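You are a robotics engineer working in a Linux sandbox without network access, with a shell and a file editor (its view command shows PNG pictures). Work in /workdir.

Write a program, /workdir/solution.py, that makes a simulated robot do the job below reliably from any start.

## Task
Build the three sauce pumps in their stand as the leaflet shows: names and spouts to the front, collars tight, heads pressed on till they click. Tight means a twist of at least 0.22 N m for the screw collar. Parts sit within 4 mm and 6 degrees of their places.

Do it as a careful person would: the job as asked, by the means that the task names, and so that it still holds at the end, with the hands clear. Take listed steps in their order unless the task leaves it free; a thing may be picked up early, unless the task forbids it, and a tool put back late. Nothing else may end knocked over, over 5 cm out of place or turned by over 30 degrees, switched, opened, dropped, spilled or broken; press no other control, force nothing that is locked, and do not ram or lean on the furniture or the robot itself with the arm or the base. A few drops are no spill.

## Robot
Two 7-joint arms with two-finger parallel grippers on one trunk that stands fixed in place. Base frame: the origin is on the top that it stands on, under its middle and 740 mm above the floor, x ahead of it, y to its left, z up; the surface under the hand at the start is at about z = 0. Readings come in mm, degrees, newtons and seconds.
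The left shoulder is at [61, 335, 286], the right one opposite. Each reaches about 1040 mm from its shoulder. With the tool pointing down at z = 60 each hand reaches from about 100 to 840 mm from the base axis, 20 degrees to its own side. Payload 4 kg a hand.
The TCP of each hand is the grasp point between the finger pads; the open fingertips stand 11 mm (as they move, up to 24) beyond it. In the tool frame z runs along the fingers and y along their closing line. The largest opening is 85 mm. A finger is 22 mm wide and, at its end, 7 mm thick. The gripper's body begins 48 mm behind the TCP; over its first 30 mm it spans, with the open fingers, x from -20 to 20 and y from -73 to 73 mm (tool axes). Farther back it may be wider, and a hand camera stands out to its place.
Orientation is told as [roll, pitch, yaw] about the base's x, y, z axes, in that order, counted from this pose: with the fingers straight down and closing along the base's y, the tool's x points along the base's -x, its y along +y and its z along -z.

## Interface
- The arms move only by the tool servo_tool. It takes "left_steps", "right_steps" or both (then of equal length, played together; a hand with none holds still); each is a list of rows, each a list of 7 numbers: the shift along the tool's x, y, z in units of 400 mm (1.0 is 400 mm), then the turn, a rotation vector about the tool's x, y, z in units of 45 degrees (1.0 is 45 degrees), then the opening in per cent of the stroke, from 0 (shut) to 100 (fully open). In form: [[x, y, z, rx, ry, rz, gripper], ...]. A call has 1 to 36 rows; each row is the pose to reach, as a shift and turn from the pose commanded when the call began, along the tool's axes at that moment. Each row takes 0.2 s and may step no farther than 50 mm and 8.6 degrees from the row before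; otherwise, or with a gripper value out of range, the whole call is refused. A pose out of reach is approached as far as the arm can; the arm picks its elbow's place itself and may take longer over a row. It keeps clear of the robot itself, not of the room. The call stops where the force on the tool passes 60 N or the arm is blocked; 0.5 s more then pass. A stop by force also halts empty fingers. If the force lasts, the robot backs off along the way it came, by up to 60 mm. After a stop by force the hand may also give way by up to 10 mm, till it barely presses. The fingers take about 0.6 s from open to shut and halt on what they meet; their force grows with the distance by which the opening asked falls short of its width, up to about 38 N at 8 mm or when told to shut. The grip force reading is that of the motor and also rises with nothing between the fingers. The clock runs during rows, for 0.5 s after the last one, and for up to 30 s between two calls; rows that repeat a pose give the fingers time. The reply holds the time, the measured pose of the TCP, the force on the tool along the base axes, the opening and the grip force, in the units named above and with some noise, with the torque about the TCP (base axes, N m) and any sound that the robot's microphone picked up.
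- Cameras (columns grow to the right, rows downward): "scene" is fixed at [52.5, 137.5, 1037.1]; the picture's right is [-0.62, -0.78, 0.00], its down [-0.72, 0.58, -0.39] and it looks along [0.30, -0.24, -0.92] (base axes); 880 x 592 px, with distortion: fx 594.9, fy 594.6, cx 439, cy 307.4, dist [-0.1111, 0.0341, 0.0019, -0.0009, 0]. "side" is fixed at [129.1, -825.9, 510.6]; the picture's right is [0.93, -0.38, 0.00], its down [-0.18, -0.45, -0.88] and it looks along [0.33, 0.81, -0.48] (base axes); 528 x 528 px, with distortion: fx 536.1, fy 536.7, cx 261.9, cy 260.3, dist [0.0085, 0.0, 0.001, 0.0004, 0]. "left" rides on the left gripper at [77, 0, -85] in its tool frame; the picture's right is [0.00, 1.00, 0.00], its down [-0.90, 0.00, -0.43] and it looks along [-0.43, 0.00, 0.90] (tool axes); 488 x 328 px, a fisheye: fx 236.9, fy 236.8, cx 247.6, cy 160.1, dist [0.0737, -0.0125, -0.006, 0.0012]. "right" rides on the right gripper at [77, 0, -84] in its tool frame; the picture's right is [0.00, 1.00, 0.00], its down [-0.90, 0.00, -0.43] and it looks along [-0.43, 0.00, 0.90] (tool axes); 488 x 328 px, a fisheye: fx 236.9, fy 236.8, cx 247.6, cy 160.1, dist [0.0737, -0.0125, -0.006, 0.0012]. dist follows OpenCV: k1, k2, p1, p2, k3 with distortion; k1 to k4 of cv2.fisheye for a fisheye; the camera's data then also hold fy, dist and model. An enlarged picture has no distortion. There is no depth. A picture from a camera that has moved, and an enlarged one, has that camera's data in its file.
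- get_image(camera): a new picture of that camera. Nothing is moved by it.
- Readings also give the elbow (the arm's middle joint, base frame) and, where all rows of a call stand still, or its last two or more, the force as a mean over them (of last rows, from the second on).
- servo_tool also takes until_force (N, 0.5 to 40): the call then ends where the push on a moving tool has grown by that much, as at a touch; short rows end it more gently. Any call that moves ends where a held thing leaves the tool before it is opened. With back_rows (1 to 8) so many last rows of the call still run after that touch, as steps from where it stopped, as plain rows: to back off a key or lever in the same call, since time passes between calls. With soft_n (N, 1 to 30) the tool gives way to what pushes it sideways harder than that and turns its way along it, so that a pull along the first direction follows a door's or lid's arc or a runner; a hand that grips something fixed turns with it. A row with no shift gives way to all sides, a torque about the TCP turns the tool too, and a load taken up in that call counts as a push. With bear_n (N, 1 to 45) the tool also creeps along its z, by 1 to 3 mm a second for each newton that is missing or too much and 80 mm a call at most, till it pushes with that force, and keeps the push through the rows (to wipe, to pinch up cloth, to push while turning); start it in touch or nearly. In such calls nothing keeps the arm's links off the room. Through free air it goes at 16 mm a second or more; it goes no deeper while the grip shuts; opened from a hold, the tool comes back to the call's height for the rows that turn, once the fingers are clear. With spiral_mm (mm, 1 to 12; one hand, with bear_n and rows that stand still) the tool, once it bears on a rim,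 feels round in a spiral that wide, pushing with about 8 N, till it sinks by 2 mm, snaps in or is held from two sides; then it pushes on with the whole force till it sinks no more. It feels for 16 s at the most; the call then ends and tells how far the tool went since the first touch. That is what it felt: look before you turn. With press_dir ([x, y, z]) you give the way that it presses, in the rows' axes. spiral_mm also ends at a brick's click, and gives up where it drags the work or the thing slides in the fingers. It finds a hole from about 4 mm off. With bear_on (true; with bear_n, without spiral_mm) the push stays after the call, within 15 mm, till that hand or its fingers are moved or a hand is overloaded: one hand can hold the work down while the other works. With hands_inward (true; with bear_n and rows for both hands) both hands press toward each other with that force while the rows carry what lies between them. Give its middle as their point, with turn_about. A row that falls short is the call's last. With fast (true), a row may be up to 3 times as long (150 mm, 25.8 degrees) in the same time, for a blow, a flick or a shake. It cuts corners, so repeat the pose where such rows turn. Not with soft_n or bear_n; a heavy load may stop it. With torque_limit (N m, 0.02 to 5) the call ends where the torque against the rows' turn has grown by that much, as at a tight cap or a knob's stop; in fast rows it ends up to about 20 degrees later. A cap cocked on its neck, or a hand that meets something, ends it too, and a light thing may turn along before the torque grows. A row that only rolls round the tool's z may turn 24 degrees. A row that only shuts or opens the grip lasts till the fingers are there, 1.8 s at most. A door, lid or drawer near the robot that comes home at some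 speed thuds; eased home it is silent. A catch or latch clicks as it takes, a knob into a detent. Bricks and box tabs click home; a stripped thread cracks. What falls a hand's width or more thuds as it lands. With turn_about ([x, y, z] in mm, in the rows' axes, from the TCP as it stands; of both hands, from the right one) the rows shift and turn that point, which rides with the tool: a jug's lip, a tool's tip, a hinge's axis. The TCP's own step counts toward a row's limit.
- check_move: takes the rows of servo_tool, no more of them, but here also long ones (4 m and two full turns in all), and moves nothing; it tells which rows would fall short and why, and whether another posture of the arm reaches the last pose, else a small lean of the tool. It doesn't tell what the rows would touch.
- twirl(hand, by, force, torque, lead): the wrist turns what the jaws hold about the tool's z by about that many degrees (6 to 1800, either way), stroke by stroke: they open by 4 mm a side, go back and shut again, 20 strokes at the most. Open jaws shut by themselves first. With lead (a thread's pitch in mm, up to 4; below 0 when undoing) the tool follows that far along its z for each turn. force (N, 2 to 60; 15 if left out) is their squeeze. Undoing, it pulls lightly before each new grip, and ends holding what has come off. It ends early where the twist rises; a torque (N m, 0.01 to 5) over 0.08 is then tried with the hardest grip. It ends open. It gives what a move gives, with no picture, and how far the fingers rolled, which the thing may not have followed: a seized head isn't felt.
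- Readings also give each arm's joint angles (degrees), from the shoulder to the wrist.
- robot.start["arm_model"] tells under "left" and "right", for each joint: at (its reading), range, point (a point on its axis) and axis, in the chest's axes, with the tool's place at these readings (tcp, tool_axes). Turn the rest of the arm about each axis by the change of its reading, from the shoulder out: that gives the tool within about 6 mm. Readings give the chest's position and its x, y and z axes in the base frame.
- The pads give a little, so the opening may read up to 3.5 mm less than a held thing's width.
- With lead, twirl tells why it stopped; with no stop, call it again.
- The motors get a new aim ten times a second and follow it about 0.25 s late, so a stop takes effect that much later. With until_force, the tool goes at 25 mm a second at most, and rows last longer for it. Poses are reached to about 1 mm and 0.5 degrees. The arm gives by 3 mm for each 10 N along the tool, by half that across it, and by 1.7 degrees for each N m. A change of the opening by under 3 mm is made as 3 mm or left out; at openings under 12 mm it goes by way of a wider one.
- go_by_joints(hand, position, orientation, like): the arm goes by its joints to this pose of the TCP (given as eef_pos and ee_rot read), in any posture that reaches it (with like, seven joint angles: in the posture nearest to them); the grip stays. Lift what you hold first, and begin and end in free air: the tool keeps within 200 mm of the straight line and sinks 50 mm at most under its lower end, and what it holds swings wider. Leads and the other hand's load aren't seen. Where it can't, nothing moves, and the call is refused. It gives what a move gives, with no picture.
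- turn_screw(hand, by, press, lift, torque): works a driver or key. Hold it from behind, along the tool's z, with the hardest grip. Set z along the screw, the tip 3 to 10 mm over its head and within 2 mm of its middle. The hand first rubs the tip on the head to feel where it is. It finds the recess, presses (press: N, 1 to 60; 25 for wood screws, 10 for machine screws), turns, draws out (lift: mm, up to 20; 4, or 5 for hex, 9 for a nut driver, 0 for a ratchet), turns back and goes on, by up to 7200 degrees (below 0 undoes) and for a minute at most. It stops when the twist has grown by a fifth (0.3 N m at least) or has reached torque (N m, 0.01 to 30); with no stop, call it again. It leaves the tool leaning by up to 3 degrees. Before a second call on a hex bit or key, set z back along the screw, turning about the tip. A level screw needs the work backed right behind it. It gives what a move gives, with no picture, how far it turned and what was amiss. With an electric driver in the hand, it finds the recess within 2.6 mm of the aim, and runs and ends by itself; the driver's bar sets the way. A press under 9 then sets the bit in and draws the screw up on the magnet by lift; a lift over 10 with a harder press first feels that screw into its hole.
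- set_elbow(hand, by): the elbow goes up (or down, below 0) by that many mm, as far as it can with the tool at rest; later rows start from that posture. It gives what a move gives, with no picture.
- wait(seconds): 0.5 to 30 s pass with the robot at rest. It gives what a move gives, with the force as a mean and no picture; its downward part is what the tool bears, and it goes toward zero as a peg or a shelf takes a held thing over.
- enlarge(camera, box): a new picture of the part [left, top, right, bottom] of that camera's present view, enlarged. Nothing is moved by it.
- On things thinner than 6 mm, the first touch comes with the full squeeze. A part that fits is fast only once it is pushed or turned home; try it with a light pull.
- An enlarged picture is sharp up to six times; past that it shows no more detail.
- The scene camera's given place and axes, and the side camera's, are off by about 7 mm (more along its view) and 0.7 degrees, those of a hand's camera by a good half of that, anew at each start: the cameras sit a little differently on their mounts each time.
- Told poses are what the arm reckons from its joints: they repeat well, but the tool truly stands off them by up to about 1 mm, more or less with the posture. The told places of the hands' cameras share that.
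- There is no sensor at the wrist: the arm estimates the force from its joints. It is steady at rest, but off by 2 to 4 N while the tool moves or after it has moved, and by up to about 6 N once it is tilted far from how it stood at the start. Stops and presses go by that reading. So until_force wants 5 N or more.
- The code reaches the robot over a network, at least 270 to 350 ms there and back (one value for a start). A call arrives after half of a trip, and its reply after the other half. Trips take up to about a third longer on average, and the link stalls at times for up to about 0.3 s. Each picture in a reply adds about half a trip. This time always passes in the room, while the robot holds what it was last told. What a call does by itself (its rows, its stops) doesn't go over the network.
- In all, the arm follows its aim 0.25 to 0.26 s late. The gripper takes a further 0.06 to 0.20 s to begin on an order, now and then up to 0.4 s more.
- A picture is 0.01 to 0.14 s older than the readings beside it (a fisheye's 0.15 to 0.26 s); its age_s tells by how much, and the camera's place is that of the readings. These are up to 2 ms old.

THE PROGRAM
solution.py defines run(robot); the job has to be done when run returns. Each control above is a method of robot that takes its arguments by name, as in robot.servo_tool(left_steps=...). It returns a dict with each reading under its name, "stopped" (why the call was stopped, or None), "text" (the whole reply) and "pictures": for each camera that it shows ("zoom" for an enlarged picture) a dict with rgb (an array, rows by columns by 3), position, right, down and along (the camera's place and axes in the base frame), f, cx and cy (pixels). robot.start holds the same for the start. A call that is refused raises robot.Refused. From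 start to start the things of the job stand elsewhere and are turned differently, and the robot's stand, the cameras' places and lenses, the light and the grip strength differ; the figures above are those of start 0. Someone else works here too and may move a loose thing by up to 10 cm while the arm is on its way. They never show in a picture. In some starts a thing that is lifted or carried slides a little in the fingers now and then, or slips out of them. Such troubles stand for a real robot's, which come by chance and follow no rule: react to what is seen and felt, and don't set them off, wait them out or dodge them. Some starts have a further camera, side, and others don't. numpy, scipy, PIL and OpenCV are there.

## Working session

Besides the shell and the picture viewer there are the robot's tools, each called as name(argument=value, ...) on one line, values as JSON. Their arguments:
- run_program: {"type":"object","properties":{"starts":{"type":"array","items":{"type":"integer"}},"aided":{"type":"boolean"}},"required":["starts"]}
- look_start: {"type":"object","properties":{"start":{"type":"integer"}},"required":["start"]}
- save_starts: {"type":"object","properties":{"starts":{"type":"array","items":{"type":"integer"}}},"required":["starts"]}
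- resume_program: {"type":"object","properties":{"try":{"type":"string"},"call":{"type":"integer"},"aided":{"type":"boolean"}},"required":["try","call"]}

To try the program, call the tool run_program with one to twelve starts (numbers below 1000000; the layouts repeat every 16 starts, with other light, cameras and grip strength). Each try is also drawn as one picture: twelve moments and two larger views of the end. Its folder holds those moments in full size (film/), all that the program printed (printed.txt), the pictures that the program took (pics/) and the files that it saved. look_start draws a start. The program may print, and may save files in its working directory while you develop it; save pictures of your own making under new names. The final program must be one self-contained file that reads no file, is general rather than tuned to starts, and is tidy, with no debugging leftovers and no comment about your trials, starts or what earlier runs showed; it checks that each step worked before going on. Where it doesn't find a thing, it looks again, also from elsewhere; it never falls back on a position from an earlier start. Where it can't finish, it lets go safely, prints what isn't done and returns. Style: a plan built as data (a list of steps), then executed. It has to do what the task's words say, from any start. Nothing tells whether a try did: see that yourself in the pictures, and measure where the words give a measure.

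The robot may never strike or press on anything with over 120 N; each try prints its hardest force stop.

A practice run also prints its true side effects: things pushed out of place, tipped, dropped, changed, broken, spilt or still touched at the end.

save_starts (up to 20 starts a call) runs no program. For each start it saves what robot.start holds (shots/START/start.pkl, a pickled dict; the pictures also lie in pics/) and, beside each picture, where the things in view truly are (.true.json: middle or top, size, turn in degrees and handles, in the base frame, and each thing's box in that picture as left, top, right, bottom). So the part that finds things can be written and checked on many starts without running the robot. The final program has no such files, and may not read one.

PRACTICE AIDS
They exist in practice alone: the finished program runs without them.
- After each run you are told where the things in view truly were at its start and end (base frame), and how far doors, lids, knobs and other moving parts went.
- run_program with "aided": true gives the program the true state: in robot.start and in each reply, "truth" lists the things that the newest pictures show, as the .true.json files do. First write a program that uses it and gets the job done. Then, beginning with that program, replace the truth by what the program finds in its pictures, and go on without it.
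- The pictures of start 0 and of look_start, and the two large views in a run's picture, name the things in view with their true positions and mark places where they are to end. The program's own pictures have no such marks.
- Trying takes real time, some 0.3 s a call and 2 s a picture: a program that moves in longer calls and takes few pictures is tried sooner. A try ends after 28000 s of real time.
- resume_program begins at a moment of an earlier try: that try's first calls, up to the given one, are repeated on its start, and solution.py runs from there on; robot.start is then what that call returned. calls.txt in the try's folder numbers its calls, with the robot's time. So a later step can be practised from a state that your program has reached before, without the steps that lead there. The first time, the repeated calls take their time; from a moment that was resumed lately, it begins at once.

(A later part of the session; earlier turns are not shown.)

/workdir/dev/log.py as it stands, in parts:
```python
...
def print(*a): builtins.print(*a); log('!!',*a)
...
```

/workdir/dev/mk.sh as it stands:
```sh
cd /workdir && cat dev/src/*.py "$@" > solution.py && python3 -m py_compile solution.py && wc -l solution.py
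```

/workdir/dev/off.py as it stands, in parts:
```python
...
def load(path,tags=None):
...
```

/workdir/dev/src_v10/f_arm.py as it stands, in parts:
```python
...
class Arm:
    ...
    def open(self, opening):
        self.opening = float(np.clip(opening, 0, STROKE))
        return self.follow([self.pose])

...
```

run_program(starts=[131,132,134,135,136,137,138,139])

```text
start 131: the program ran to its end; ended at 1390 s after 636 calls; force stops 0; side effects: none; picture: runs/034_start131/film.png
truly, at the start (base frame, mm): pump stand middle [399.0, -124.0, 13.0], turned -90.0 degrees; steak crock middle [192.0, 3.0, 39.0], turned -95.0 degrees; pump barrel middle [252.0, -459.0, 45.0], turned 115.0 degrees; pump plunger middle [390.0, -360.0, 30.0], turned -89.0 degrees; chili crock middle [545.0, 230.0, 39.0], turned -72.0 degrees; pump barrel middle [563.0, -435.0, 45.0], turned -23.0 degrees; pump plunger middle [456.0, -358.0, 30.0], turned -89.0 degrees; mustard crock middle [173.0, 101.0, 39.0], turned -131.0 degrees; pump barrel middle [207.0, -384.0, 45.0], turned 9.0 degrees; pump plunger middle [522.0, -357.0, 30.0], turned -89.0 degrees; drip pan middle [151.0, -205.0, 9.0], turned 20.0 degrees; screw collar middle [434.0, 81.0, 9.0], turned -110.0 degrees; pump head middle [237.0, -304.0, 11.0], turned -106.0 degrees; screw collar middle [274.0, 4.0, 9.0], turned -74.0 degrees; pump head middle [388.0, -291.0, 11.0], turned -91.0 degrees; screw collar middle [422.0, 236.0, 9.0], turned -143.0 degrees
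truly, at the end (base frame, mm): pump stand middle [399.0, -124.0, 13.0], turned -90.0 degrees; steak crock middle [425.0, -36.0, 47.0], turned -90.0 degrees; pump barrel middle [427.0, -212.0, 63.0], turned 126.0 degrees; pump plunger middle [425.0, -36.0, 113.0], turned 45.0 degrees; chili crock middle [426.0, -125.0, 47.0], turned -90.0 degrees; pump barrel middle [427.0, -125.0, 63.0], turned -96.0 degrees; pump plunger middle [426.0, -125.0, 113.0], turned -30.0 degrees; mustard crock middle [426.0, -213.0, 47.0], turned -89.0 degrees; pump barrel middle [425.0, -36.0, 63.0], turned -33.0 degrees; pump plunger middle [427.0, -212.0, 113.0], turned -90.0 degrees; drip pan middle [360.0, -125.0, 15.0], turned 90.0 degrees; screw collar middle [426.0, -125.0, 84.0], turned 164.0 degrees; pump head middle [403.0, -212.0, 141.0], turned -90.0 degrees; screw collar middle [425.0, -36.0, 84.0], turned -44.0 degrees; pump head middle [402.0, -36.0, 141.0], turned -90.0 degrees; screw collar middle [426.0, -213.0, 84.0], turned 102.0 degrees
All three pumps are built.

start 132: the program ran to its end; ended at 1312 s after 612 calls; force stops 0; side effects: none; picture: runs/034_start132/film.png
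truly, at the start (base frame, mm): pump stand middle [380.0, -45.0, 13.0], turned -97.0 degrees; steak crock middle [437.0, 248.0, 39.0], turned 113.0 degrees; pump barrel middle [148.0, -401.0, 45.0], turned 137.0 degrees; pump plunger middle [284.0, -328.0, 30.0], turned -86.0 degrees; chili crock middle [122.0, -71.0, 39.0], turned -173.0 degrees; pump barrel middle [438.0, -429.0, 47.0], turned 10.0 degrees; pump plunger middle [350.0, -323.0, 30.0], turned -86.0 degrees; mustard crock middle [552.0, 278.0, 39.0], turned 170.0 degrees; pump barrel middle [233.0, -387.0, 45.0], turned 71.0 degrees; pump plunger middle [416.0, -318.0, 30.0], turned -86.0 degrees; drip pan middle [222.0, -53.0, 9.0], turned -100.0 degrees; screw collar middle [412.0, 163.0, 9.0], turned -107.0 degrees; pump head middle [186.0, -220.0, 11.0], turned -81.0 degrees; screw collar middle [115.0, 47.0, 9.0], turned -165.0 degrees; pump head middle [295.0, -259.0, 11.0], turned -94.0 degrees; screw collar middle [297.0, 202.0, 9.0], turned -122.0 degrees
truly, at the end (base frame, mm): pump stand middle [380.0, -45.0, 13.0], turned -97.0 degrees; steak crock middle [418.0, 39.0, 47.0], turned -97.0 degrees; pump barrel middle [395.0, -136.0, 63.0], turned 69.0 degrees; pump plunger middle [394.0, -136.0, 113.0], turned -51.0 degrees; chili crock middle [406.0, -48.0, 47.0], turned -96.0 degrees; pump barrel middle [406.0, -49.0, 63.0], turned -40.0 degrees; pump plunger middle [406.0, -48.0, 113.0], turned 38.0 degrees; mustard crock middle [395.0, -136.0, 47.0], turned -97.0 degrees; pump barrel middle [419.0, 39.0, 63.0], turned 33.0 degrees; pump plunger middle [418.0, 39.0, 113.0], turned 54.0 degrees; drip pan middle [341.0, -41.0, 15.0], turned -97.0 degrees; screw collar middle [418.0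, 39.0, 84.0], turned 176.0 degrees; pump head middle [371.0, -133.0, 141.0], turned -97.0 degrees; screw collar middle [395.0, -136.0, 84.0], turned 73.0 degrees; pump head middle [382.0, -46.0, 141.0], turned -97.0 degrees; screw collar middle [406.0, -48.0, 84.0], turned 146.0 degrees
chili crock: its name can't be made out where it stood
chili barrel: it lies otherwise than it seemed
All three pumps are built.

start 134: the program ran to its end; ended at 1504 s after 644 calls; force stops 0; side effects: none; picture: runs/034_start134/film.png
truly, at the start (base frame, mm): pump stand middle [448.0, 30.0, 13.0], turned -92.0 degrees; steak crock middle [491.0, 289.0, 39.0], turned -29.0 degrees; pump barrel middle [287.0, -300.0, 45.0], turned -29.0 degrees; pump plunger middle [390.0, -270.0, 30.0], turned -92.0 degrees; chili crock middle [151.0, 79.0, 39.0], turned 88.0 degrees; pump barrel middle [669.0, -284.0, 45.0], turned -138.0 degrees; pump plunger middle [456.0, -273.0, 30.0], turned -92.0 degrees; mustard crock middle [194.0, 314.0, 39.0], turned 122.0 degrees; pump barrel middle [169.0, -363.0, 45.0], turned -33.0 degrees; pump plunger middle [522.0, -275.0, 30.0], turned -92.0 degrees; drip pan middle [268.0, 26.0, 9.0], turned -69.0 degrees; screw collar middle [378.0, 300.0, 9.0], turned -83.0 degrees; pump head middle [244.0, -169.0, 11.0], turned -100.0 degrees; screw collar middle [404.0, 214.0, 9.0], turned -78.0 degrees; pump head middle [380.0, -151.0, 11.0], turned -99.0 degrees; screw collar middle [293.0, 234.0, 9.0], turned -92.0 degrees
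truly, at the end (base frame, mm): pump stand middle [448.0, 30.0, 13.0], turned -92.0 degrees; steak crock middle [476.0, 117.0, 47.0], turned -91.0 degrees; pump barrel middle [475.0, 117.0, 63.0], turned 121.0 degrees; pump plunger middle [473.0, 30.0, 113.0], turned -32.0 degrees; chili crock middle [473.0, 29.0, 47.0], turned -91.0 degrees; pump barrel middle [473.0, 30.0, 63.0], turned -71.0 degrees; pump plunger middle [475.0, 117.0, 113.0], turned 163.0 degrees; mustard crock middle [471.0, -59.0, 47.0], turned -91.0 degrees; pump barrel middle [471.0, -59.0, 63.0], turned 161.0 degrees; pump plunger middle [471.0, -59.0, 113.0], turned -122.0 degrees; drip pan middle [409.0, 33.0, 15.0], turned -91.0 degrees; screw collar middle [471.0, -59.0, 84.0], turned 136.0 degrees; pump head middle [447.0, -58.0, 141.0], turned -92.0 degrees; screw collar middle [476.0, 117.0, 84.0], turned -179.0 degrees; pump head middle [451.0, 117.0, 141.0], turned -91.0 degrees; screw collar middle [473.0, 29.0, 84.0], turned -59.0 degrees
mustard collar: the fingers did not close on it
mustard collar: it is not where it was
All three pumps are built.

start 135: the program ran to its end; ended at 1332 s after 614 calls; force stops 0; side effects: none; picture: runs/034_start135/film.png
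truly, at the start (base frame, mm): pump stand middle [376.0, -459.0, 13.0], turned -89.0 degrees; steak crock middle [466.0, -113.0, 39.0], turned 70.0 degrees; pump barrel middle [137.0, -446.0, 45.0], turned 2.0 degrees; pump plunger middle [289.0, -733.0, 30.0], turned -92.0 degrees; chili crock middle [333.0, -274.0, 39.0], turned -79.0 degrees; pump barrel middle [198.0, -773.0, 45.0], turned 55.0 degrees; pump plunger middle [355.0, -735.0, 30.0], turned -92.0 degrees; mustard crock middle [427.0, -250.0, 39.0], turned -54.0 degrees; pump barrel middle [519.0, -807.0, 45.0], turned -27.0 degrees; pump plunger middle [421.0, -737.0, 30.0], turned -92.0 degrees; drip pan middle [231.0, -481.0, 9.0], turned -87.0 degrees; screw collar middle [332.0, -139.0, 9.0], turned -102.0 degrees; pump head middle [221.0, -660.0, 11.0], turned -107.0 degrees; screw collar middle [226.0, -243.0, 9.0], turned -96.0 degrees; pump head middle [328.0, -639.0, 11.0], turned -73.0 degrees; screw collar middle [141.0, -228.0, 9.0], turned -66.0 degrees
truly, at the end (base frame, mm): pump stand middle [376.0, -459.0, 13.0], turned -89.0 degrees; steak crock middle [399.0, -371.0, 47.0], turned -88.0 degrees; pump barrel middle [400.0, -371.0, 63.0], turned 94.0 degrees; pump plunger middle [403.0, -546.0, 113.0], turned -29.0 degrees; chili crock middle [402.0, -459.0, 47.0], turned -88.0 degrees; pump barrel middle [402.0, -458.0, 63.0], turned 2.0 degrees; pump plunger middle [400.0, -371.0, 113.0], turned -14.0 degrees; mustard crock middle [404.0, -547.0, 47.0], turned -88.0 degrees; pump barrel middle [404.0, -546.0, 63.0], turned -112.0 degrees; pump plunger middle [402.0, -458.0, 113.0], turned -14.0 degrees; drip pan middle [336.0, -460.0, 15.0], turned -89.0 degrees; screw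 collar middle [402.0, -459.0, 84.0], turned -170.0 degrees; pump head middle [379.0, -546.0, 141.0], turned -89.0 degrees; screw collar middle [399.0, -371.0, 84.0], turned 150.0 degrees; pump head middle [376.0, -371.0, 141.0], turned -89.0 degrees; screw collar middle [404.0, -547.0, 84.0], turned 17.0 degrees
All three pumps are built.

start 136: the program ran to its end; ended at 396 s after 206 calls; force stops 0; side effects: none; picture: runs/034_start136/film.png
truly, at the start (base frame, mm): pump stand middle [415.0, -524.0, 13.0], turned -90.0 degrees; steak crock middle [542.0, -153.0, 39.0], turned 96.0 degrees; pump barrel middle [266.0, -864.0, 45.0], turned 65.0 degrees; pump plunger middle [396.0, -793.0, 30.0], turned -89.0 degrees; chili crock middle [157.0, -394.0, 39.0], turned -80.0 degrees; pump barrel middle [209.0, -708.0, 45.0], turned 63.0 degrees; pump plunger middle [462.0, -792.0, 30.0], turned -89.0 degrees; mustard crock middle [469.0, -321.0, 39.0], turned -53.0 degrees; pump barrel middle [330.0, -905.0, 45.0], turned 14.0 degrees; pump plunger middle [528.0, -791.0, 30.0], turned -89.0 degrees; drip pan middle [208.0, -546.0, 9.0], turned -134.0 degrees; screw collar middle [338.0, -292.0, 9.0], turned -180.0 degrees; pump head middle [324.0, -758.0, 11.0], turned -1.0 degrees; screw collar middle [304.0, -369.0, 9.0], turned 86.0 degrees; pump head middle [407.0, -712.0, 11.0], turned 62.0 degrees; screw collar middle [337.0, -189.0, 9.0], turned 63.0 degrees
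truly, at the end (base frame, mm): pump stand middle [415.0, -524.0, 13.0], turned -90.0 degrees; steak crock middle [441.0, -437.0, 47.0], turned -90.0 degrees; pump barrel middle [266.0, -864.0, 45.0], turned 65.0 degrees; pump plunger middle [396.0, -793.0, 30.0], turned -89.0 degrees; chili crock middle [157.0, -394.0, 39.0], turned -80.0 degrees; pump barrel middle [209.0, -708.0, 45.0], turned 63.0 degrees; pump plunger middle [462.0, -792.0, 30.0], turned -89.0 degrees; mustard crock middle [469.0, -321.0, 39.0], turned -53.0 degrees; pump barrel middle [330.0, -905.0, 45.0], turned 14.0 degrees; pump plunger middle [528.0, -791.0, 30.0], turned -89.0 degrees; drip pan middle [208.0, -546.0, 9.0], turned -134.0 degrees; screw collar middle [338.0, -292.0, 9.0], turned -180.0 degrees; pump head middle [324.0, -758.0, 11.0], turned -1.0 degrees; screw collar middle [304.0, -369.0, 9.0], turned 86.0 degrees; pump head middle [407.0, -712.0, 11.0], turned 62.0 degrees; screw collar middle [337.0, -189.0, 9.0], turned 63.0 degrees
chili crock: the left arm stopped on its way: out of reach
chili crock: the left arm stopped on its way: out of reach
chili crock: the left arm stopped on its way: out of reach
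chili crock: the left arm stopped on its way: out of reach
chili crock: the left arm stopped on its way: out of reach
chili crock: the left arm stopped on its way: out of reach
chili crock: the left arm stopped on its way: out of reach
chili crock: the left arm stopped on its way: out of reach
clearing the hands: the left arm stopped on its way: out of reach
clearing the hands: the left arm stopped on its way: out of reach
clearing the hands: the left arm stopped on its way: out of reach
clearing the hands: the left arm stopped on its way: out of reach
clearing the hands: the left arm stopped on its way: out of reach
clearing the hands: the left arm stopped on its way: out of reach
clearing the hands: the left arm stopped on its way: out of reach
clearing the hands: the left arm stopped on its way: out of reach
Not done: chili crock, mustard crock, steak barrel, chili barrel, mustard barrel, steak collar, chili collar, mustard collar, steak plunger, chili plunger, mustard plunger, steak head, chili head, mustard head, drip pan

start 137: the program ran to its end; ended at 1298 s after 620 calls; force stops 0; side effects: none; picture: runs/034_start137/film.png
truly, at the start (base frame, mm): pump stand middle [456.0, -471.0, 13.0], turned -90.0 degrees; steak crock middle [567.0, -68.0, 39.0], turned -115.0 degrees; pump barrel middle [127.0, -656.0, 45.0], turned -28.0 degrees; pump plunger middle [322.0, -701.0, 30.0], turned -92.0 degrees; chili crock middle [450.0, -243.0, 39.0], turned -86.0 degrees; pump barrel middle [600.0, -758.0, 45.0], turned 24.0 degrees; pump plunger middle [388.0, -704.0, 30.0], turned -92.0 degrees; mustard crock middle [563.0, -179.0, 39.0], turned -156.0 degrees; pump barrel middle [519.0, -749.0, 45.0], turned -159.0 degrees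; pump plunger middle [454.0, -706.0, 30.0], turned -92.0 degrees; drip pan middle [216.0, -473.0, 9.0], turned 32.0 degrees; screw collar middle [384.0, -106.0, 9.0], turned -117.0 degrees; pump head middle [237.0, -651.0, 11.0], turned -115.0 degrees; screw collar middle [334.0, -277.0, 9.0], turned 108.0 degrees; pump head middle [373.0, -640.0, 11.0], turned -94.0 degrees; screw collar middle [191.0, -242.0, 9.0], turned -102.0 degrees
truly, at the end (base frame, mm): pump stand middle [456.0, -471.0, 13.0], turned -90.0 degrees; steak crock middle [483.0, -384.0, 47.0], turned -90.0 degrees; pump barrel middle [482.0, -560.0, 63.0], turned -91.0 degrees; pump plunger middle [482.0, -560.0, 113.0], turned -30.0 degrees; chili crock middle [481.0, -472.0, 47.0], turned -90.0 degrees; pump barrel middle [480.0, -472.0, 63.0], turned -79.0 degrees; pump plunger middle [480.0, -472.0, 113.0], turned -14.0 degrees; mustard crock middle [482.0, -560.0, 47.0], turned -89.0 degrees; pump barrel middle [483.0, -384.0, 63.0], turned 118.0 degrees; pump plunger middle [482.0, -385.0, 114.0], turned 0.0 degrees; drip pan middle [417.0, -472.0, 15.0], turned 90.0 degrees; screw collar middle [482.0, -560.0, 84.0], turned 82.0 degrees; pump head middle [458.0, -559.0, 141.0], turned -91.0 degrees; screw collar middle [483.0, -384.0, 84.0], turned -96.0 degrees; pump head middle [456.0, -472.0, 141.0], turned -89.0 degrees; screw collar middle [481.0, -472.0, 84.0], turned 156.0 degrees
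All three pumps are built.

start 138: the program ran to its end; ended at 1431 s after 638 calls; force stops 0; side effects: none; picture: runs/034_start138/film.png
truly, at the start (base frame, mm): pump stand middle [395.0, -400.0, 13.0], turned -94.0 degrees; steak crock middle [484.0, -87.0, 39.0], turned -54.0 degrees; pump barrel middle [244.0, -490.0, 45.0], turned -66.0 degrees; pump plunger middle [339.0, -689.0, 30.0], turned -86.0 degrees; chili crock middle [386.0, -201.0, 39.0], turned -69.0 degrees; pump barrel middle [346.0, -805.0, 45.0], turned 72.0 degrees; pump plunger middle [405.0, -684.0, 30.0], turned -86.0 degrees; mustard crock middle [355.0, -30.0, 39.0], turned -166.0 degrees; pump barrel middle [606.0, -728.0, 45.0], turned -90.0 degrees; pump plunger middle [471.0, -679.0, 30.0], turned -86.0 degrees; drip pan middle [172.0, -403.0, 9.0], turned 93.0 degrees; screw collar middle [387.0, -119.0, 9.0], turned -72.0 degrees; pump head middle [245.0, -585.0, 11.0], turned 27.0 degrees; screw collar middle [255.0, -233.0, 9.0], turned 27.0 degrees; pump head middle [328.0, -593.0, 11.0], turned -73.0 degrees; screw collar middle [156.0, -136.0, 9.0], turned -56.0 degrees
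truly, at the end (base frame, mm): pump stand middle [395.0, -400.0, 13.0], turned -94.0 degrees; steak crock middle [427.0, -314.0, 47.0], turned -93.0 degrees; pump barrel middle [427.0, -315.0, 63.0], turned -25.0 degrees; pump plunger middle [413.0, -490.0, 113.0], turned -19.0 degrees; chili crock middle [421.0, -402.0, 47.0], turned -93.0 degrees; pump barrel middle [414.0, -490.0, 63.0], turned -21.0 degrees; pump plunger middle [427.0, -314.0, 114.0], turned -4.0 degrees; mustard crock middle [414.0, -490.0, 47.0], turned -93.0 degrees; pump barrel middle [421.0, -401.0, 63.0], turned 57.0 degrees; pump plunger middle [421.0, -401.0, 113.0], turned -3.0 degrees; drip pan middle [355.0, -397.0, 15.0], turned 86.0 degrees; screw collar middle [421.0, -402.0, 84.0], turned 127.0 degrees; pump head middle [389.0, -489.0, 141.0], turned -94.0 degrees; screw collar middle [427.0, -314.0, 84.0], turned -90.0 degrees; pump head middle [403.0, -313.0, 141.0], turned -93.0 degrees; screw collar middle [414.0, -490.0, 84.0], turned 51.0 degrees
chili collar: the fingers did not close on it
chili collar: it is not where it was
All three pumps are built.

start 139: the program ran to its end; ended at 1446 s after 656 calls; force stops 0; side effects: none; picture: runs/034_start139/film.png
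truly, at the start (base frame, mm): pump stand middle [418.0, -26.0, 13.0], turned -88.0 degrees; steak crock middle [242.0, 370.0, 39.0], turned 150.0 degrees; pump barrel middle [278.0, -286.0, 45.0], turned -161.0 degrees; pump plunger middle [345.0, -291.0, 30.0], turned -88.0 degrees; chili crock middle [376.0, 191.0, 39.0], turned -114.0 degrees; pump barrel middle [620.0, -363.0, 45.0], turned -63.0 degrees; pump plunger middle [411.0, -288.0, 30.0], turned -88.0 degrees; mustard crock middle [478.0, 168.0, 39.0], turned 83.0 degrees; pump barrel middle [601.0, -277.0, 45.0], turned -66.0 degrees; pump plunger middle [477.0, -285.0, 30.0], turned -88.0 degrees; drip pan middle [172.0, -50.0, 9.0], turned -62.0 degrees; screw collar middle [432.0, 293.0, 9.0], turned -38.0 degrees; pump head middle [273.0, -202.0, 11.0], turned -85.0 degrees; screw collar middle [188.0, 126.0, 9.0], turned -66.0 degrees; pump head middle [399.0, -211.0, 11.0], turned -96.0 degrees; screw collar middle [258.0, 266.0, 9.0], turned -75.0 degrees
truly, at the end (base frame, mm): pump stand middle [418.0, -26.0, 13.0], turned -88.0 degrees; steak crock middle [441.0, 63.0, 47.0], turned -88.0 degrees; pump barrel middle [442.0, 63.0, 63.0], turned 141.0 degrees; pump plunger middle [446.0, -113.0, 113.0], turned -133.0 degrees; chili crock middle [444.0, -25.0, 47.0], turned -87.0 degrees; pump barrel middle [447.0, -114.0, 63.0], turned -152.0 degrees; pump plunger middle [442.0, 63.0, 113.0], turned -133.0 degrees; mustard crock middle [446.0, -113.0, 47.0], turned -88.0 degrees; pump barrel middle [444.0, -25.0, 63.0], turned 72.0 degrees; pump plunger middle [444.0, -25.0, 113.0], turned -133.0 degrees; drip pan middle [379.0, -28.0, 15.0], turned 92.0 degrees; screw collar middle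 [444.0, -25.0, 84.0], turned -125.0 degrees; pump head middle [422.0, -114.0, 141.0], turned -88.0 degrees; screw collar middle [441.0, 63.0, 84.0], turned 135.0 degrees; pump head middle [418.0, 62.0, 141.0], turned -88.0 degrees; screw collar middle [446.0, -113.0, 84.0], turned -116.0 degrees
steak collar: the fingers did not close on it
steak collar: it is not where it was
All three pumps are built.
```

```bash
cd /workdir; ls runs/034_start136; sed -n '150,210p' runs/034_start136/calls.txt | cut -c1-260
```

```text
calls.txt
film
film.png
pics
printed.txt
solution.py
150 326.1 s servo_tool
151 327.5 s servo_tool
152 327.8 s enlarge
153 330.4 s servo_tool
154 331.4 s servo_tool
155 332.8 s servo_tool
156 333.8 s servo_tool
157 335.2 s servo_tool
158 336.2 s servo_tool
159 337.6 s servo_tool
160 338.6 s servo_tool
161 340.1 s servo_tool
162 340.4 s enlarge
163 343.1 s servo_tool
164 344.1 s servo_tool
165 345.5 s servo_tool
166 346.5 s servo_tool
167 347.9 s servo_tool
168 348.9 s servo_tool
169 350.3 s servo_tool
170 351.3 s servo_tool
171 352.7 s servo_tool
172 353.0 s enlarge
173 355.5 s servo_tool
174 356.6 s servo_tool
175 358.0 s servo_tool
176 359.0 s servo_tool
177 360.4 s servo_tool
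178 361.4 s servo_tool
179 362.8 s servo_tool
180 363.8 s servo_tool
181 364.9 s servo_tool
182 365.3 s enlarge
183 367.9 s servo_tool
184 368.9 s servo_tool
185 370.3 s servo_tool
186 371.3 s servo_tool
187 372.7 s servo_tool
188 373.7 s servo_tool
189 375.2 s servo_tool
190 376.2 s servo_tool
191 377.6 s servo_tool
192 378.6 s servo_tool
193 380.0 s servo_tool
194 381.0 s servo_tool
195 382.4 s servo_tool
196 383.4 s servo_tool
197 384.8 s servo_tool
198 385.9 s servo_tool
199 387.2 s servo_tool
200 388.2 s servo_tool
201 389.6 s servo_tool
202 390.6 s servo_tool
203 392.1 s servo_tool
204 393.1 s servo_tool
205 394.5 s servo_tool
206 395.5 s servo_tool
```

```bash
cd /workdir; cat dev/src/d_kin.py dev/src/e_room.py dev/src/f_arm.py
```

```text
# ---------------------------------------------------------------------------- kinematics

SHOULDER = {"left": np.array([60.0, 330.0, 285.8]), "right": np.array([60.0, -330.0, 285.8])}
JOINT_SIGNS = {"left": np.array([-1, 1, 1, 1, 1, 1, 1]), "right": np.array([1, 1, -1, 1, -1, 1, -1])}
UPPER_ARM, FOREARM, HAND = 420.8, 314.4, 309.5
UPPER_ARM_LEAN = 12.0  # an upper arm that stands steeper than this tends to twist in long moves
JOINT_RANGE = np.array([[-150, 150], [-40, 110], [-90, 90], [14, 142], [-120, 120], [12, 113],
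                        [-166, 166]])


def posture(side, poses):
    """Joint angles that reach tool poses with the elbow straight above the arm's line."""
    poses = np.reshape(poses, (-1, 4, 4))
    wrist = poses[:, :3, 3] - HAND * poses[:, :3, 2] - SHOULDER[side]
    reach = norm(wrist, axis=1)
    swing = np.arctan2(wrist[:, 1], wrist[:, 0])
    bend = np.arccos(np.clip((reach ** 2 - UPPER_ARM ** 2 - FOREARM ** 2)
                             / (2 * UPPER_ARM * FOREARM), -1, 1))
    lift = np.arccos(wrist[:, 2] / reach) - np.arctan2(FOREARM * np.sin(bend),
                                                       UPPER_ARM + FOREARM * np.cos(bend))
    forearm = Rotation.from_euler("ZY", np.c_[swing, lift + bend]).as_matrix()
    hand = forearm.transpose(0, 2, 1) @ poses[:, :3, :3]
    return np.degrees(np.c_[swing, lift, 0 * lift, bend, np.arctan2(hand[:, 1, 2], hand[:, 0, 2]),
                            np.arccos(np.clip(hand[:, 2, 2], -1, 1)),
                            np.arctan2(-hand[:, 2, 1], hand[:, 2, 0])])


def ease(side, poses):
    """For each tool pose, how many degrees the tightest joint has to spare."""
    joints = posture(side, poses)
    return np.minimum(joints - JOINT_RANGE[:, 0], JOINT_RANGE[:, 1] - joints).min(axis=1)


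def around(side, bearing, radius, height, turn=90):
    """A tool pose that points down, in polar coordinates about a shoulder."""
    return frame(*SHOULDER[side][:2], yaw=bearing) @ frame(radius, 0, height, turn) @ DOWN


def polar(side, pose):
    """A tool pose as bearing, radius, height, lean (two numbers) and unwrapped wrist roll."""
    x, y = pose[:2, 3] - SHOULDER[side][:2]
    bearing = np.degrees(np.arctan2(y, x))
    local = frame(yaw=-bearing) @ pose
    lean = unit(np.cross([0, 0, -1], local[:3, 2])) * (180 - lean_of(local))
    roll = -yaw_of(twist([0, 0, 0, *-lean]) @ local @ DOWN) + 180
    wrist = posture(side, pose)[0, 6]
    return np.array([bearing, np.hypot(x, y), pose[2, 3], *lean[:2], wrist + wrap(roll - wrist)])


def from_polar(side, values):
    bearing, radius, height, lean_x, lean_y, roll = values
    return (frame(*SHOULDER[side][:2], yaw=bearing) @ twist([radius, 0, height, lean_x, lean_y, 0])
            @ frame(yaw=180 - roll) @ DOWN)


def between(start, goal, step=40.0, turn=7.5):
    """Poses along the straight line to a goal, without the start."""
    motion = motion_of(inv(start) @ goal)
    count = int(max(1, np.ceil(norm(motion[:3]) / step), np.ceil(norm(motion[3:]) / turn)))
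    return [start @ twist(motion * (i + 1) / count) for i in range(count)]


# --------------------------------------------------------------------------- free space

class Room:
    """A map of how high things stand. Ground beyond the kit may hold things of unknown shape."""

    CELL, CORNER, SIZE = 2.0, np.array([-300.0, -1200.0]), (700, 1150)
    MARGINS = (1, 2, 4, 8, 14)
    STRANGE_HEIGHT, LEAFLET_HEIGHT, LEAFLET_DEPTH, WALL_DEPTH = 180.0, 275.0, 140.0, 188.0
    ROBOT = (rod(72, 0, 400, place=(60, 330)), rod(72, 0, 400, place=(60, -330)), Solid(90, 75, 0, 400, 45))

    def __init__(self, parts, worktop):
        ground = np.stack(np.indices(self.SIZE), -1) * self.CELL + self.CORNER
        height, robot = np.zeros((2, *self.SIZE), np.float32)
        for part in parts:
            points = part.cloud(1.4)
            np.maximum.at(height, self.cells(points), points[:, 2])
        robot[self.cells(cloud_of(self.ROBOT, 5))] = self.ROBOT[0].z1
        robot = cv2.morphologyEx(robot, cv2.MORPH_CLOSE, np.ones((5, 5)))
        self.from_robot = self.distance_to(robot > 0) - self.distance_to(robot == 0)
        leaflet = next((part.pose for part in parts if part.kind == "leaflet"), None)
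        if leaflet is None:
            height = np.maximum(height, self.LEAFLET_HEIGHT)
            self.depth = self.beyond = np.zeros(self.SIZE, np.float32)
        else:
            self.depth = (leaflet[:2, 3] - ground) @ leaflet[:2, 0]
            height[self.depth > self.WALL_DEPTH] = 2000
            inside = np.zeros(self.SIZE, np.uint8)
            kit = np.vstack([worktop, *(part.cloud(100) for part in parts if part.kind == "stand" or not len(worktop))])
            cv2.fillConvexPoly(inside, cv2.convexHull(np.int32(np.c_[self.cells(kit)][:, ::-1])), 1)
            self.beyond = self.distance_to(inside)
        self.strange = np.where(self.depth > 0, self.LEAFLET_HEIGHT, self.STRANGE_HEIGHT)
        discs = (cv2.getStructuringElement(cv2.MORPH_ELLIPSE, (m | 1, m | 1)) for m in self.MARGINS)
        self.heights = [cv2.dilate(height, disc) for disc in discs]

    def distance_to(self, cells):
        return cv2.distanceTransform(np.uint8(cells == 0), cv2.DIST_L2, 3) * self.CELL

    def space(self, spots):
        """How far spots on the table are from the nearest thing, and from unknown ground."""
        return self.distance_to((self.heights[0] > 0) | (self.beyond > 40) | (self.from_robot < 0))[self.cells(spots)]

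    def cells(self, points):
        index = np.clip(np.rint((points[..., :2] - self.CORNER) / self.CELL), 0, np.subtract(self.SIZE, 1))
        return index[..., 0].astype(int), index[..., 1].astype(int)

    def gap(self, points):
        """The widest of the margins that all points keep from known things; 0 if they touch."""
        cells = self.cells(points)
        return max([m for m, height in zip(self.MARGINS, self.heights)
                    if (points[..., 2] > height[cells] + 1.5).all() and self.from_robot[cells].min() > 0], default=0)

    def fall(self, points):
        """How far the points can sink together till one of them rests on something."""
        return (points[..., 2] - self.heights[0][self.cells(points)]).min(axis=-1)

    def risk(self, points):
        """How far the points reach out over unknown ground, toward the wall or toward the robot."""
        cells = self.cells(points)
        return max((self.beyond[cells] * (points[..., 2] < self.strange[cells])).max(),
                   2 * (self.depth[cells].max() - self.LEAFLET_DEPTH), 2 * (35 - self.from_robot[cells].min()))

    def lift(self, points):
        """How far the points have to be raised to pass well over everything."""
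        cells = self.cells(points)
        floor = np.maximum(self.heights[-1][cells], (self.beyond[cells] > 60) * self.strange[cells])
        return (floor + 14 - points[..., 2]).max(axis=-1)


def paths(side, start, goal):
    """Some ways over the table from one tool pose to another, the plainest first."""
    ends = polar(side, start), polar(side, goal)
    span = np.abs(ends[1] - ends[0])
    count = 2 * int(max(np.hypot(span[1], np.radians(span[0]) * max(ends[0][1], ends[1][1])) / 42,
                        np.hypot(abs((ends[1] - ends[0])[[0, 5]] @ [1, -1]), norm(span[3:5])) / 8) + 1)
    share = np.linspace(0, 1, count + 1)
    midway = np.minimum(1, 4 * np.minimum(share, 1 - share))
    arc = ends[0] + np.outer(share, ends[1] - ends[0])
    chord, tucked, bowed = arc.copy(), arc.copy(), arc.copy()
    x, y = (start[:2, 3] + np.outer(share, (goal - start)[:2, 3]) - SHOULDER[side][:2]).T
    for values, ahead in ((chord, x), (bowed, x + midway * (290 - x))):
        values[:, 0], values[:, 1] = np.degrees(np.arctan2(y, ahead)), np.hypot(ahead, y)
    tucked[:, 1] += midway * (360 - arc[:, 1])
    for turning in (share, np.clip(2 * share - 0.5, 0, 1), np.minimum(2 * share, 1), np.maximum(2 * share - 1, 0)):
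        for values in (chord, arc, tucked, bowed):
            values[:, 3:] = ends[0][3:] + np.outer(turning, (ends[1] - ends[0])[3:])
            yield np.array([from_polar(side, row) for row in values])


def route(side, start, goal, room, body, extra, lowest, step):
    """Tool poses from start to goal: up, over as low as is clear, and down. None if there is no way."""
    options = []
    for detour, poses in enumerate(paths(side, start, goal)):
        points = np.array([moved(pose, body) for pose in poses])
        need = np.maximum(poses[:, 2, 3] + room.lift(points) + extra, lowest)
        apart = np.abs(np.subtract.outer(*[np.arange(len(poses))] * 2))
        need = np.r_[start[2, 3], (need - 30 * np.maximum(apart - 1, 0)).max(1), goal[2, 3]]
        poses[:, 2, 3] = np.minimum(np.maximum.accumulate(need), np.maximum.accumulate(need[::-1])[::-1])[1:-1]
        spare, aloof = ease(side, poses).min(), room.from_robot[room.cells(points)].min(axis=1)
        if spare > min(0, ease(side, start)[0]) - 3 and aloof.min() > min(8, aloof[0], aloof[-1]) - 4:
            steep, squeeze = max(UPPER_ARM_LEAN - posture(side, poses)[:, 1].min(), 0), max(35 - aloof.min(), 0)
            options.append((poses[:, 2, 3].max() + 12 * detour + 3 * squeeze + 5 * steep - 3 * min(spare, 10),
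                            detour, poses))
    if not options:
        return None
    corners = [start, *min(options)[2][::2], goal]
    return [pose for a, b in zip(corners, corners[1:]) if norm(motion_of(inv(a) @ b)) > 0.5
            for pose in between(a, b, step, 8.4)]


# ---------------------------------------------------------------------------------- arms

STROKE, SLIDE, CRUISE = 85.0, 16.0, 130.0
TRAVEL_STEP, CARRYING_STEP = 48.0, 26.0


class Setback(Exception):
    """An attempt has failed; the step may be tried again."""


class Blocked(Setback):
    """An arm did not get to a pose."""


class Arm:
    """One arm with its gripper and its camera. grasp is the tool's pose in its load's frame."""

    def __init__(self, robot, side):
        self.robot, self.side, self.readings = robot, side, robot.start
        self.opening = STROKE
        self.lens = robot.start["pictures"][side]
        camera = np.eye(4)
        camera[:3] = np.array([self.lens[key] for key in ("right", "down", "along", "position")]).T
        self.camera, self.mount = inv(self.pose) @ camera, np.eye(4)
        self.load, self.grasp = None, None

    def reading(self, name):
        return np.array(self.readings[f"{self.side}_{name}"], float)

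    @property
    def pose(self):
        return frame(*self.reading("eef_pos"), *self.reading("ee_rot")[::-1]) @ DOWN

    @property
    def width(self):
        return float(self.reading("width"))

    @property
    def heard_click(self):
        return any(sound in self.readings["text"] for sound in ("snap", "click"))

    @property
    def body(self):
        """Points on the hand and on what it holds, in the tool frame."""
        points = [cloud_of(gripper(round(self.width)), 12)]
        if self.load is None:
            return np.vstack([*points, cloud_of(gripper(round(self.opening)), 12)])
        return np.vstack([*points, moved(inv(self.grasp), cloud_of(self.load.solids, 12))])

    def distance(self, goal):
        """How far the tool is from a pose, with a degree counted as a millimetre."""
        return norm(motion_of(inv(goal) @ self.pose))

    def call(self, control, **arguments):
        """Uses a control of the robot; returns why it stopped early, if it did."""
        try:
            self.readings = getattr(self.robot, control)(**arguments)
        except self.robot.Refused as refusal:
            raise Setback(f"{control} was refused: {refusal}") from None
        if self.load is not None:
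            self.load.pose = self.pose @ inv(self.grasp)
            if self.width < 1.2 or "left the tool" in (self.readings["stopped"] or ""):
                self.load.score, self.load = 0, None
                raise Setback("it slipped from the fingers")
        return self.readings["stopped"]

    def follow(self, poses, **options):
        base, stopped = self.pose, None
        while poses and not stopped:
            motions = list(itertools.takewhile(lambda motion: norm(motion[3:]) < 160,
                                               (motion_of(inv(base) @ pose) for pose in poses[:36])))
            rows = [[*(motion[:3] / 400).tolist(), *(motion[3:] / 45).tolist(),
                     float(100 * self.opening / STROKE)] for motion in motions]
            stopped = self.call("servo_tool", **{f"{self.side}_steps": rows}, **options)
            base, poses = poses[len(rows) - 1], poses[len(rows):]
            if poses and self.distance(base) > 25:
                return stopped or "out of reach"
        return stopped

    def line(self, goal, step=30.0, **options):
        return self.follow(between(self.pose, goal, step), **options)

    def shift(self, offset):
        return self.line(frame(*offset) @ self.pose)

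    def open(self, opening):
        self.opening = float(np.clip(opening, 0, STROKE))
        return self.follow([self.pose])

    def travel(self, goal, room):
        far, laden = norm((goal - self.pose)[:2, 3]) > 100, self.load is not None
        poses = route(self.side, self.pose, goal, room, self.body, SLIDE * (far and laden),
                      CRUISE * (far and not laden), CARRYING_STEP if laden else TRAVEL_STEP)
        if poses is None:
            raise Blocked(f"the {self.side} arm finds no clear way")
        stopped = self.follow(poses)
        if not stopped and 3 < self.distance(goal) < 25:
            stopped = self.line(goal)
        if stopped or self.distance(goal) > 8:
            self.straighten()
            raise Blocked(f"the {self.side} arm stopped on its way: {stopped or 'out of reach'}")
        if abs(self.reading("joint angles")[2]) > 35 and abs(posture(self.side, goal)[0, 6]) < 140:
            self.call("set_elbow", hand=self.side, by=300)

    def straighten(self):
        """Rises clear of the table and, if the arm is twisted, takes its usual posture."""
        self.shift([0, 0, max(340 - self.pose[2, 3], 0)])
        usual = JOINT_SIGNS[self.side] * posture(self.side, self.pose)[0]
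        if np.abs(self.reading("joint angles") - usual)[:4].max() > 55:
            bearing, radius = polar(self.side, self.pose)[:2]
            self.shift(frame(yaw=bearing)[:3, 0] * (370 - radius))
            goal = around(self.side, bearing, 370, 340)
            self.call("go_by_joints", hand=self.side, position=goal[:3, 3].tolist(),
                      orientation=[0.0, 0.0, float(yaw_of(goal @ DOWN))],
                      like=(JOINT_SIGNS[self.side] * posture(self.side, goal)[0]).tolist())

    def align(self, goal, height):
        """Comes down toward this height over a goal in short moves, each mending the last one's error."""
        for extra in (9, 6, 4, 2, 0):
            if self.line(raised(goal, height + extra), 5, until_force=8):
                return
            if extra < 9 and norm((self.pose - goal)[:2, 3]) < 0.45:
                return

    def lower(self, goal, beyond=0.0):
        """Comes down on a goal till it touches something; returns the height that is left."""
        self.line(raised(goal, -beyond), 3, until_force=7)
        return (self.pose - goal)[2, 3]

    def feel_round(self):
        """Bears down lightly and feels round for the hole under the load."""
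        self.follow([self.pose] * 2, bear_n=10, spiral_mm=4, press_dir=(-self.pose[2, :3]).tolist())

    def press(self, goal, force):
        """Pushes straight down to a goal and a little more, with at most this force, then eases off.

        Returns the height that is left, and whether a click was heard.
        """
        start, rest = self.pose, self.reading("contact_force")
        ordered, clicked, firm = np.zeros(3), False, 0
        while firm < 3 and -ordered[2] < 60:
            push, error = self.reading("contact_force") - rest, (goal - self.pose)[:3, 3]
            if push[2] > force or error[2] > 3:
                break
            offset = np.r_[np.clip(0.6 * error[:2] + 0.25 * push[:2], -2, 2), -2.5]
            ordered += offset
            stopped = self.shift(offset)
            clicked |= self.heard_click
            firm += (self.pose - goal)[2, 3] < 1.5
            if stopped:
                return (self.pose - goal)[2, 3], clicked
        left = (self.pose - goal)[2, 3]
        self.line(frame(*((self.pose - start)[:3, 3] - ordered)) @ self.pose, 8)
        return left, clicked or self.heard_click

    def picture(self, box):
        picture = self.robot.enlarge(camera=self.side, box=[int(v) for v in box])["pictures"]["zoom"]
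        return View(picture, self.mount, self.pose, self.width)

    def look(self, points, margin=12):
        """An enlarged picture round some points of the room."""
        local = moved(inv(self.pose @ self.camera @ self.mount), points)
        angle = np.arctan2(norm(local[:, :2], axis=1), local[:, 2])[:, None]
        bent = angle * np.polyval([*self.lens["dist"][::-1], 1], np.minimum(angle, 1.3) ** 2)
        size = np.array(self.lens["rgb"].shape[1::-1])
        pixels = np.clip(unit(local[:, :2]) * bent * self.lens["f"] + [self.lens["cx"], self.lens["cy"]], 0, size)
        side = np.clip(np.ptp(pixels, axis=0).max() + 2 * margin, 80, size.min())
        corner = np.clip((pixels.min(0) + pixels.max(0) - side) / 2, 0, size - side)
        return self.picture([*corner, *(corner + side)])
```

View /workdir/runs/034_start136/film.png

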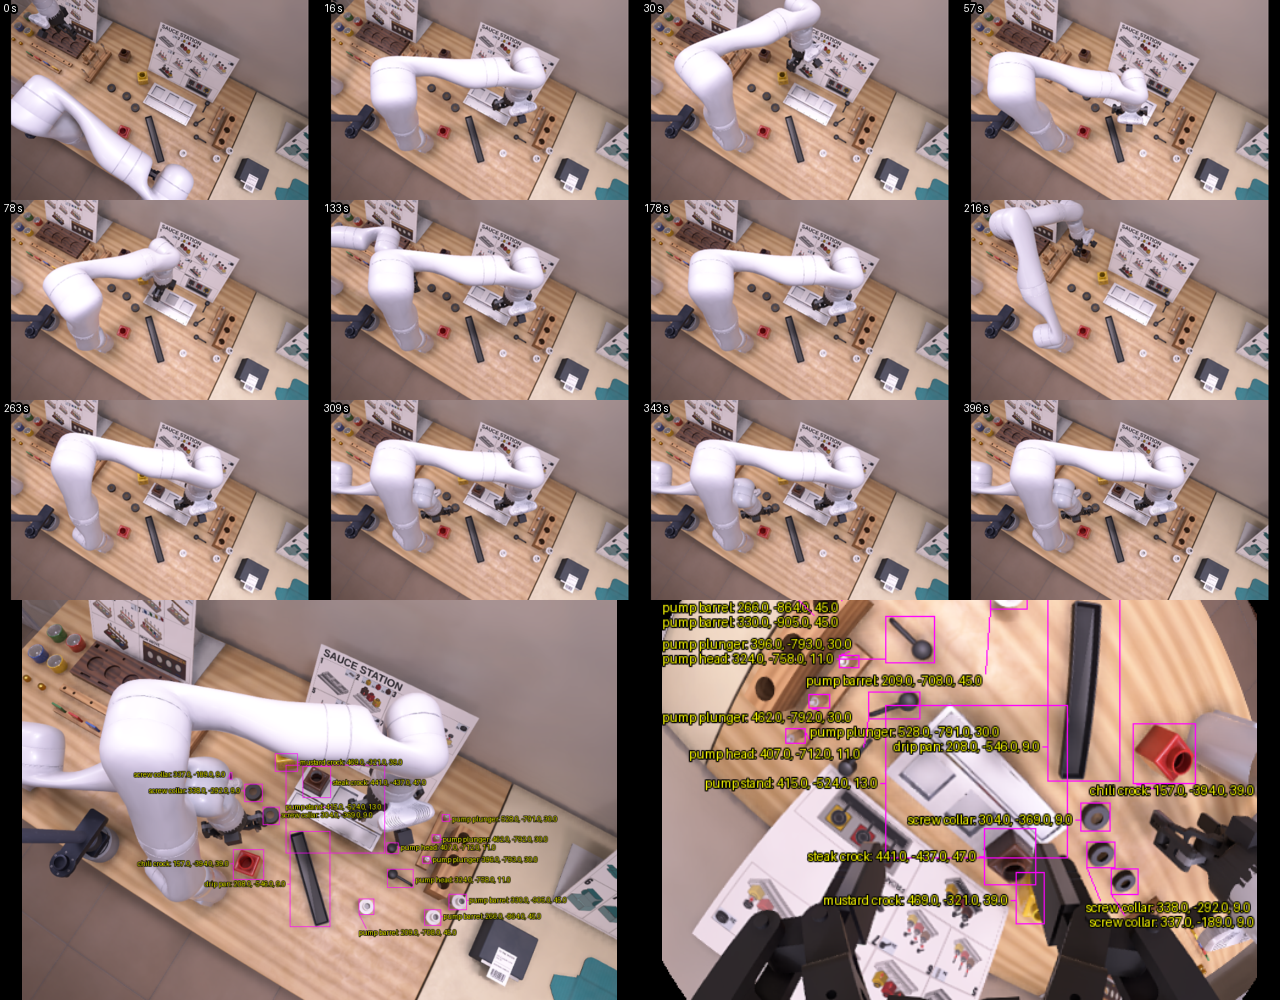

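```bash
cd /workdir; sed -n '105,152p' runs/034_start136/calls.txt | tr '\n' ';'; echo; python - <<'E'
import json,glob,numpy as np
np.set_printoptions(precision=2,suppress=True)
for f in sorted(glob.glob('runs/034_start136/pics/*.json'))[-22:]:
    d=json.load(open(f)); print(f.split('/')[-1],np.array(d['position']).round(),np.array(d['along']),np.array(d['right']))
E
ls runs/034_start136/film; cat dev/res.py | head -40
```

```text
105 252.4 s enlarge;106 259.0 s servo_tool;107 262.6 s servo_tool;108 264.0 s set_elbow;109 273.2 s servo_tool;110 276.1 s servo_tool;111 277.3 s servo_tool;112 277.6 s enlarge;113 280.2 s servo_tool;114 281.2 s servo_tool;115 282.6 s servo_tool;116 283.7 s servo_tool;117 285.1 s servo_tool;118 286.1 s servo_tool;119 287.5 s servo_tool;120 288.5 s servo_tool;121 289.8 s servo_tool;122 290.2 s enlarge;123 292.9 s servo_tool;124 293.9 s servo_tool;125 295.3 s servo_tool;126 296.3 s servo_tool;127 297.7 s servo_tool;128 298.7 s servo_tool;129 300.1 s servo_tool;130 301.1 s servo_tool;131 302.3 s servo_tool;132 302.6 s enlarge;133 305.2 s servo_tool;134 306.2 s servo_tool;135 307.6 s servo_tool;136 308.6 s servo_tool;137 310.0 s servo_tool;138 311.1 s servo_tool;139 312.5 s servo_tool;140 313.5 s servo_tool;141 314.9 s servo_tool;142 315.2 s enlarge;143 317.8 s servo_tool;144 318.9 s servo_tool;145 320.3 s servo_tool;146 321.3 s servo_tool;147 322.7 s servo_tool;148 323.7 s servo_tool;149 325.1 s servo_tool;150 326.1 s servo_tool;151 327.5 s servo_tool;152 327.8 s enlarge;
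079_zoom.json [ 441. -136.  313.] [-0.42 -0.08 -0.9 ] [ 0.19 -0.98 -0.  ]
080_zoom.json [ 441. -136.  313.] [-0.42 -0.08 -0.9 ] [ 0.19 -0.98 -0.  ]
083_zoom.json [322. -75. 303.] [-0.23 -0.36 -0.9 ] [ 0.84 -0.55  0.  ]
084_zoom.json [322. -75. 303.] [-0.23 -0.36 -0.9 ] [ 0.84 -0.55  0.  ]
093_zoom.json [409. -90. 196.] [ 0.38 -0.18 -0.91] [0.43 0.9  0.  ]
095_zoom.json [459. -32. 195.] [ 0.25 -0.35 -0.9 ] [ 0.82  0.57 -0.  ]
098_zoom.json [ 675. -215.  195.] [-0.39  0.18 -0.9 ] [-0.43 -0.91 -0.  ]
100_zoom.json [ 554. -299.  195.] [-0.04  0.43 -0.9 ] [-1.   -0.08  0.  ]
102_zoom.json [ 543. -171.  350.] [-0.05  0.42 -0.91] [-0.99 -0.11  0.  ]
105_zoom.json [ 550. -229.  184.] [-0.05  0.43 -0.9 ] [-0.99 -0.11 -0.  ]
113_zoom.json [ 441. -421.  184.] [-0.01 -0.43 -0.9 ] [ 1.   -0.01 -0.  ]
115_zoom.json [ 441. -360.  190.] [ 0.01 -0.43 -0.9 ] [1.   0.   0.01]
124_zoom.json [ 442. -359.  211.] [-0.   -0.43 -0.9 ] [ 1. -0. -0.]
126_zoom.json [ 442. -420.  231.] [-0.   -0.43 -0.9 ] [ 1. -0. -0.]
135_zoom.json [ 268. -299.  192.] [-0.33 -0.28 -0.9 ] [ 0.65 -0.76 -0.01]
145_zoom.json [ 270. -298.  194.] [-0.33 -0.28 -0.9 ] [ 0.65 -0.76 -0.  ]
156_zoom.json [ 270. -299.  194.] [-0.33 -0.28 -0.9 ] [ 0.65 -0.76 -0.  ]
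167_zoom.json [ 270. -297.  192.] [-0.33 -0.29 -0.9 ] [ 0.65 -0.76  0.  ]
178_zoom.json [ 269. -296.  193.] [-0.32 -0.29 -0.9 ] [ 0.66 -0.75  0.  ]
188_zoom.json [ 270. -298.  193.] [-0.32 -0.28 -0.9 ] [ 0.66 -0.75 -0.01]
199_zoom.json [ 269. -298.  192.] [-0.32 -0.28 -0.9 ] [ 0.66 -0.75 -0.  ]
210_zoom.json [ 270. -298.  193.] [-0.32 -0.28 -0.9 ] [ 0.66 -0.75 -0.  ]
00_0s.png
01_16s.png
02_30s.png
03_57s.png
04_78s.png
05_133s.png
06_178s.png
07_216s.png
08_263s.png
09_309s.png
10_343s.png
11_396s.png
"""python dev/res.py RUN STEP [experiment.py]: builds solution.py so that it carries on from that step of that run."""
import sys,re,pickle,base64,subprocess
sys.path.insert(0,'dev')
from off import *
run,title=sys.argv[1:3]
L=open(f'runs/{run}/log.txt').read()
i=L.index('==== STEP '+title)
calls=re.findall(r'^   #(\d+) ([lr]) ',L[:i],re.M); n=int(calls[-1][0])
vs=load2(run); v=[v for v in vs if v['n']>n+1][0]
first=[v for v in vs if not v['tag'].startswith('survey')][0]
mounts={s:[u for u in vs if u['side']==s][-1]['mount'] for s in ('left','right')}
for s in mounts: mounts[s]=twist(eval(re.search(r'mount %s (.*)'%s,L)[1]))
state=dict(kit=v['kit'],first=first['kit'],mounts=mounts,title=title)
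open('dev/state.py','w').write('STATE=%r\n'%base64.b64encode(pickle.dumps(state))+'''
import base64
def resumed(robot):
    st=pickle.loads(base64.b64decode(STATE))
    robot.start['pictures']={s:robot.get_image(camera=s)['pictures'][s] for s in ('left','right')}
    job=Job(robot); JOB[0]=job
    job.kit=[Part(k,T,0.5,n) for k,n,T in st['kit']]
    job.worktop=np.vstack([Part(k,T).cloud(100) for k,n,T in st['first']])
    for a in job.arms: a.mount[:]=st['mounts'][a.side]; a.opening=min(a.width,STROKE)
    k=[str(s) for s in PLAN].index(st['title'])
    for s in PLAN[:k]:
        seat=job.stand.pose@frame(*s.place)
        job.parts[s]=min((p for p in job.kit if p.name==s.name),key=lambda p:norm((p.pose-seat)[:3,3])); job.fast.add(s); job.named.add(job.parts[s])
    return job,PLAN[k:]
def _run(robot):
    job,todo=resumed(robot)
    job.survey=job.make_room=lambda:None
    globals()['Job']=lambda robot:job; globals()['PLAN']=todo
    _first(robot)
''')
subprocess.run('cat dev/log.py dev/state.py %s > dev/app.py; sh dev/mk.sh dev/app.py'%' '.join(sys.argv[3:]),shell=True)
print('resume',run,'call',n)
```

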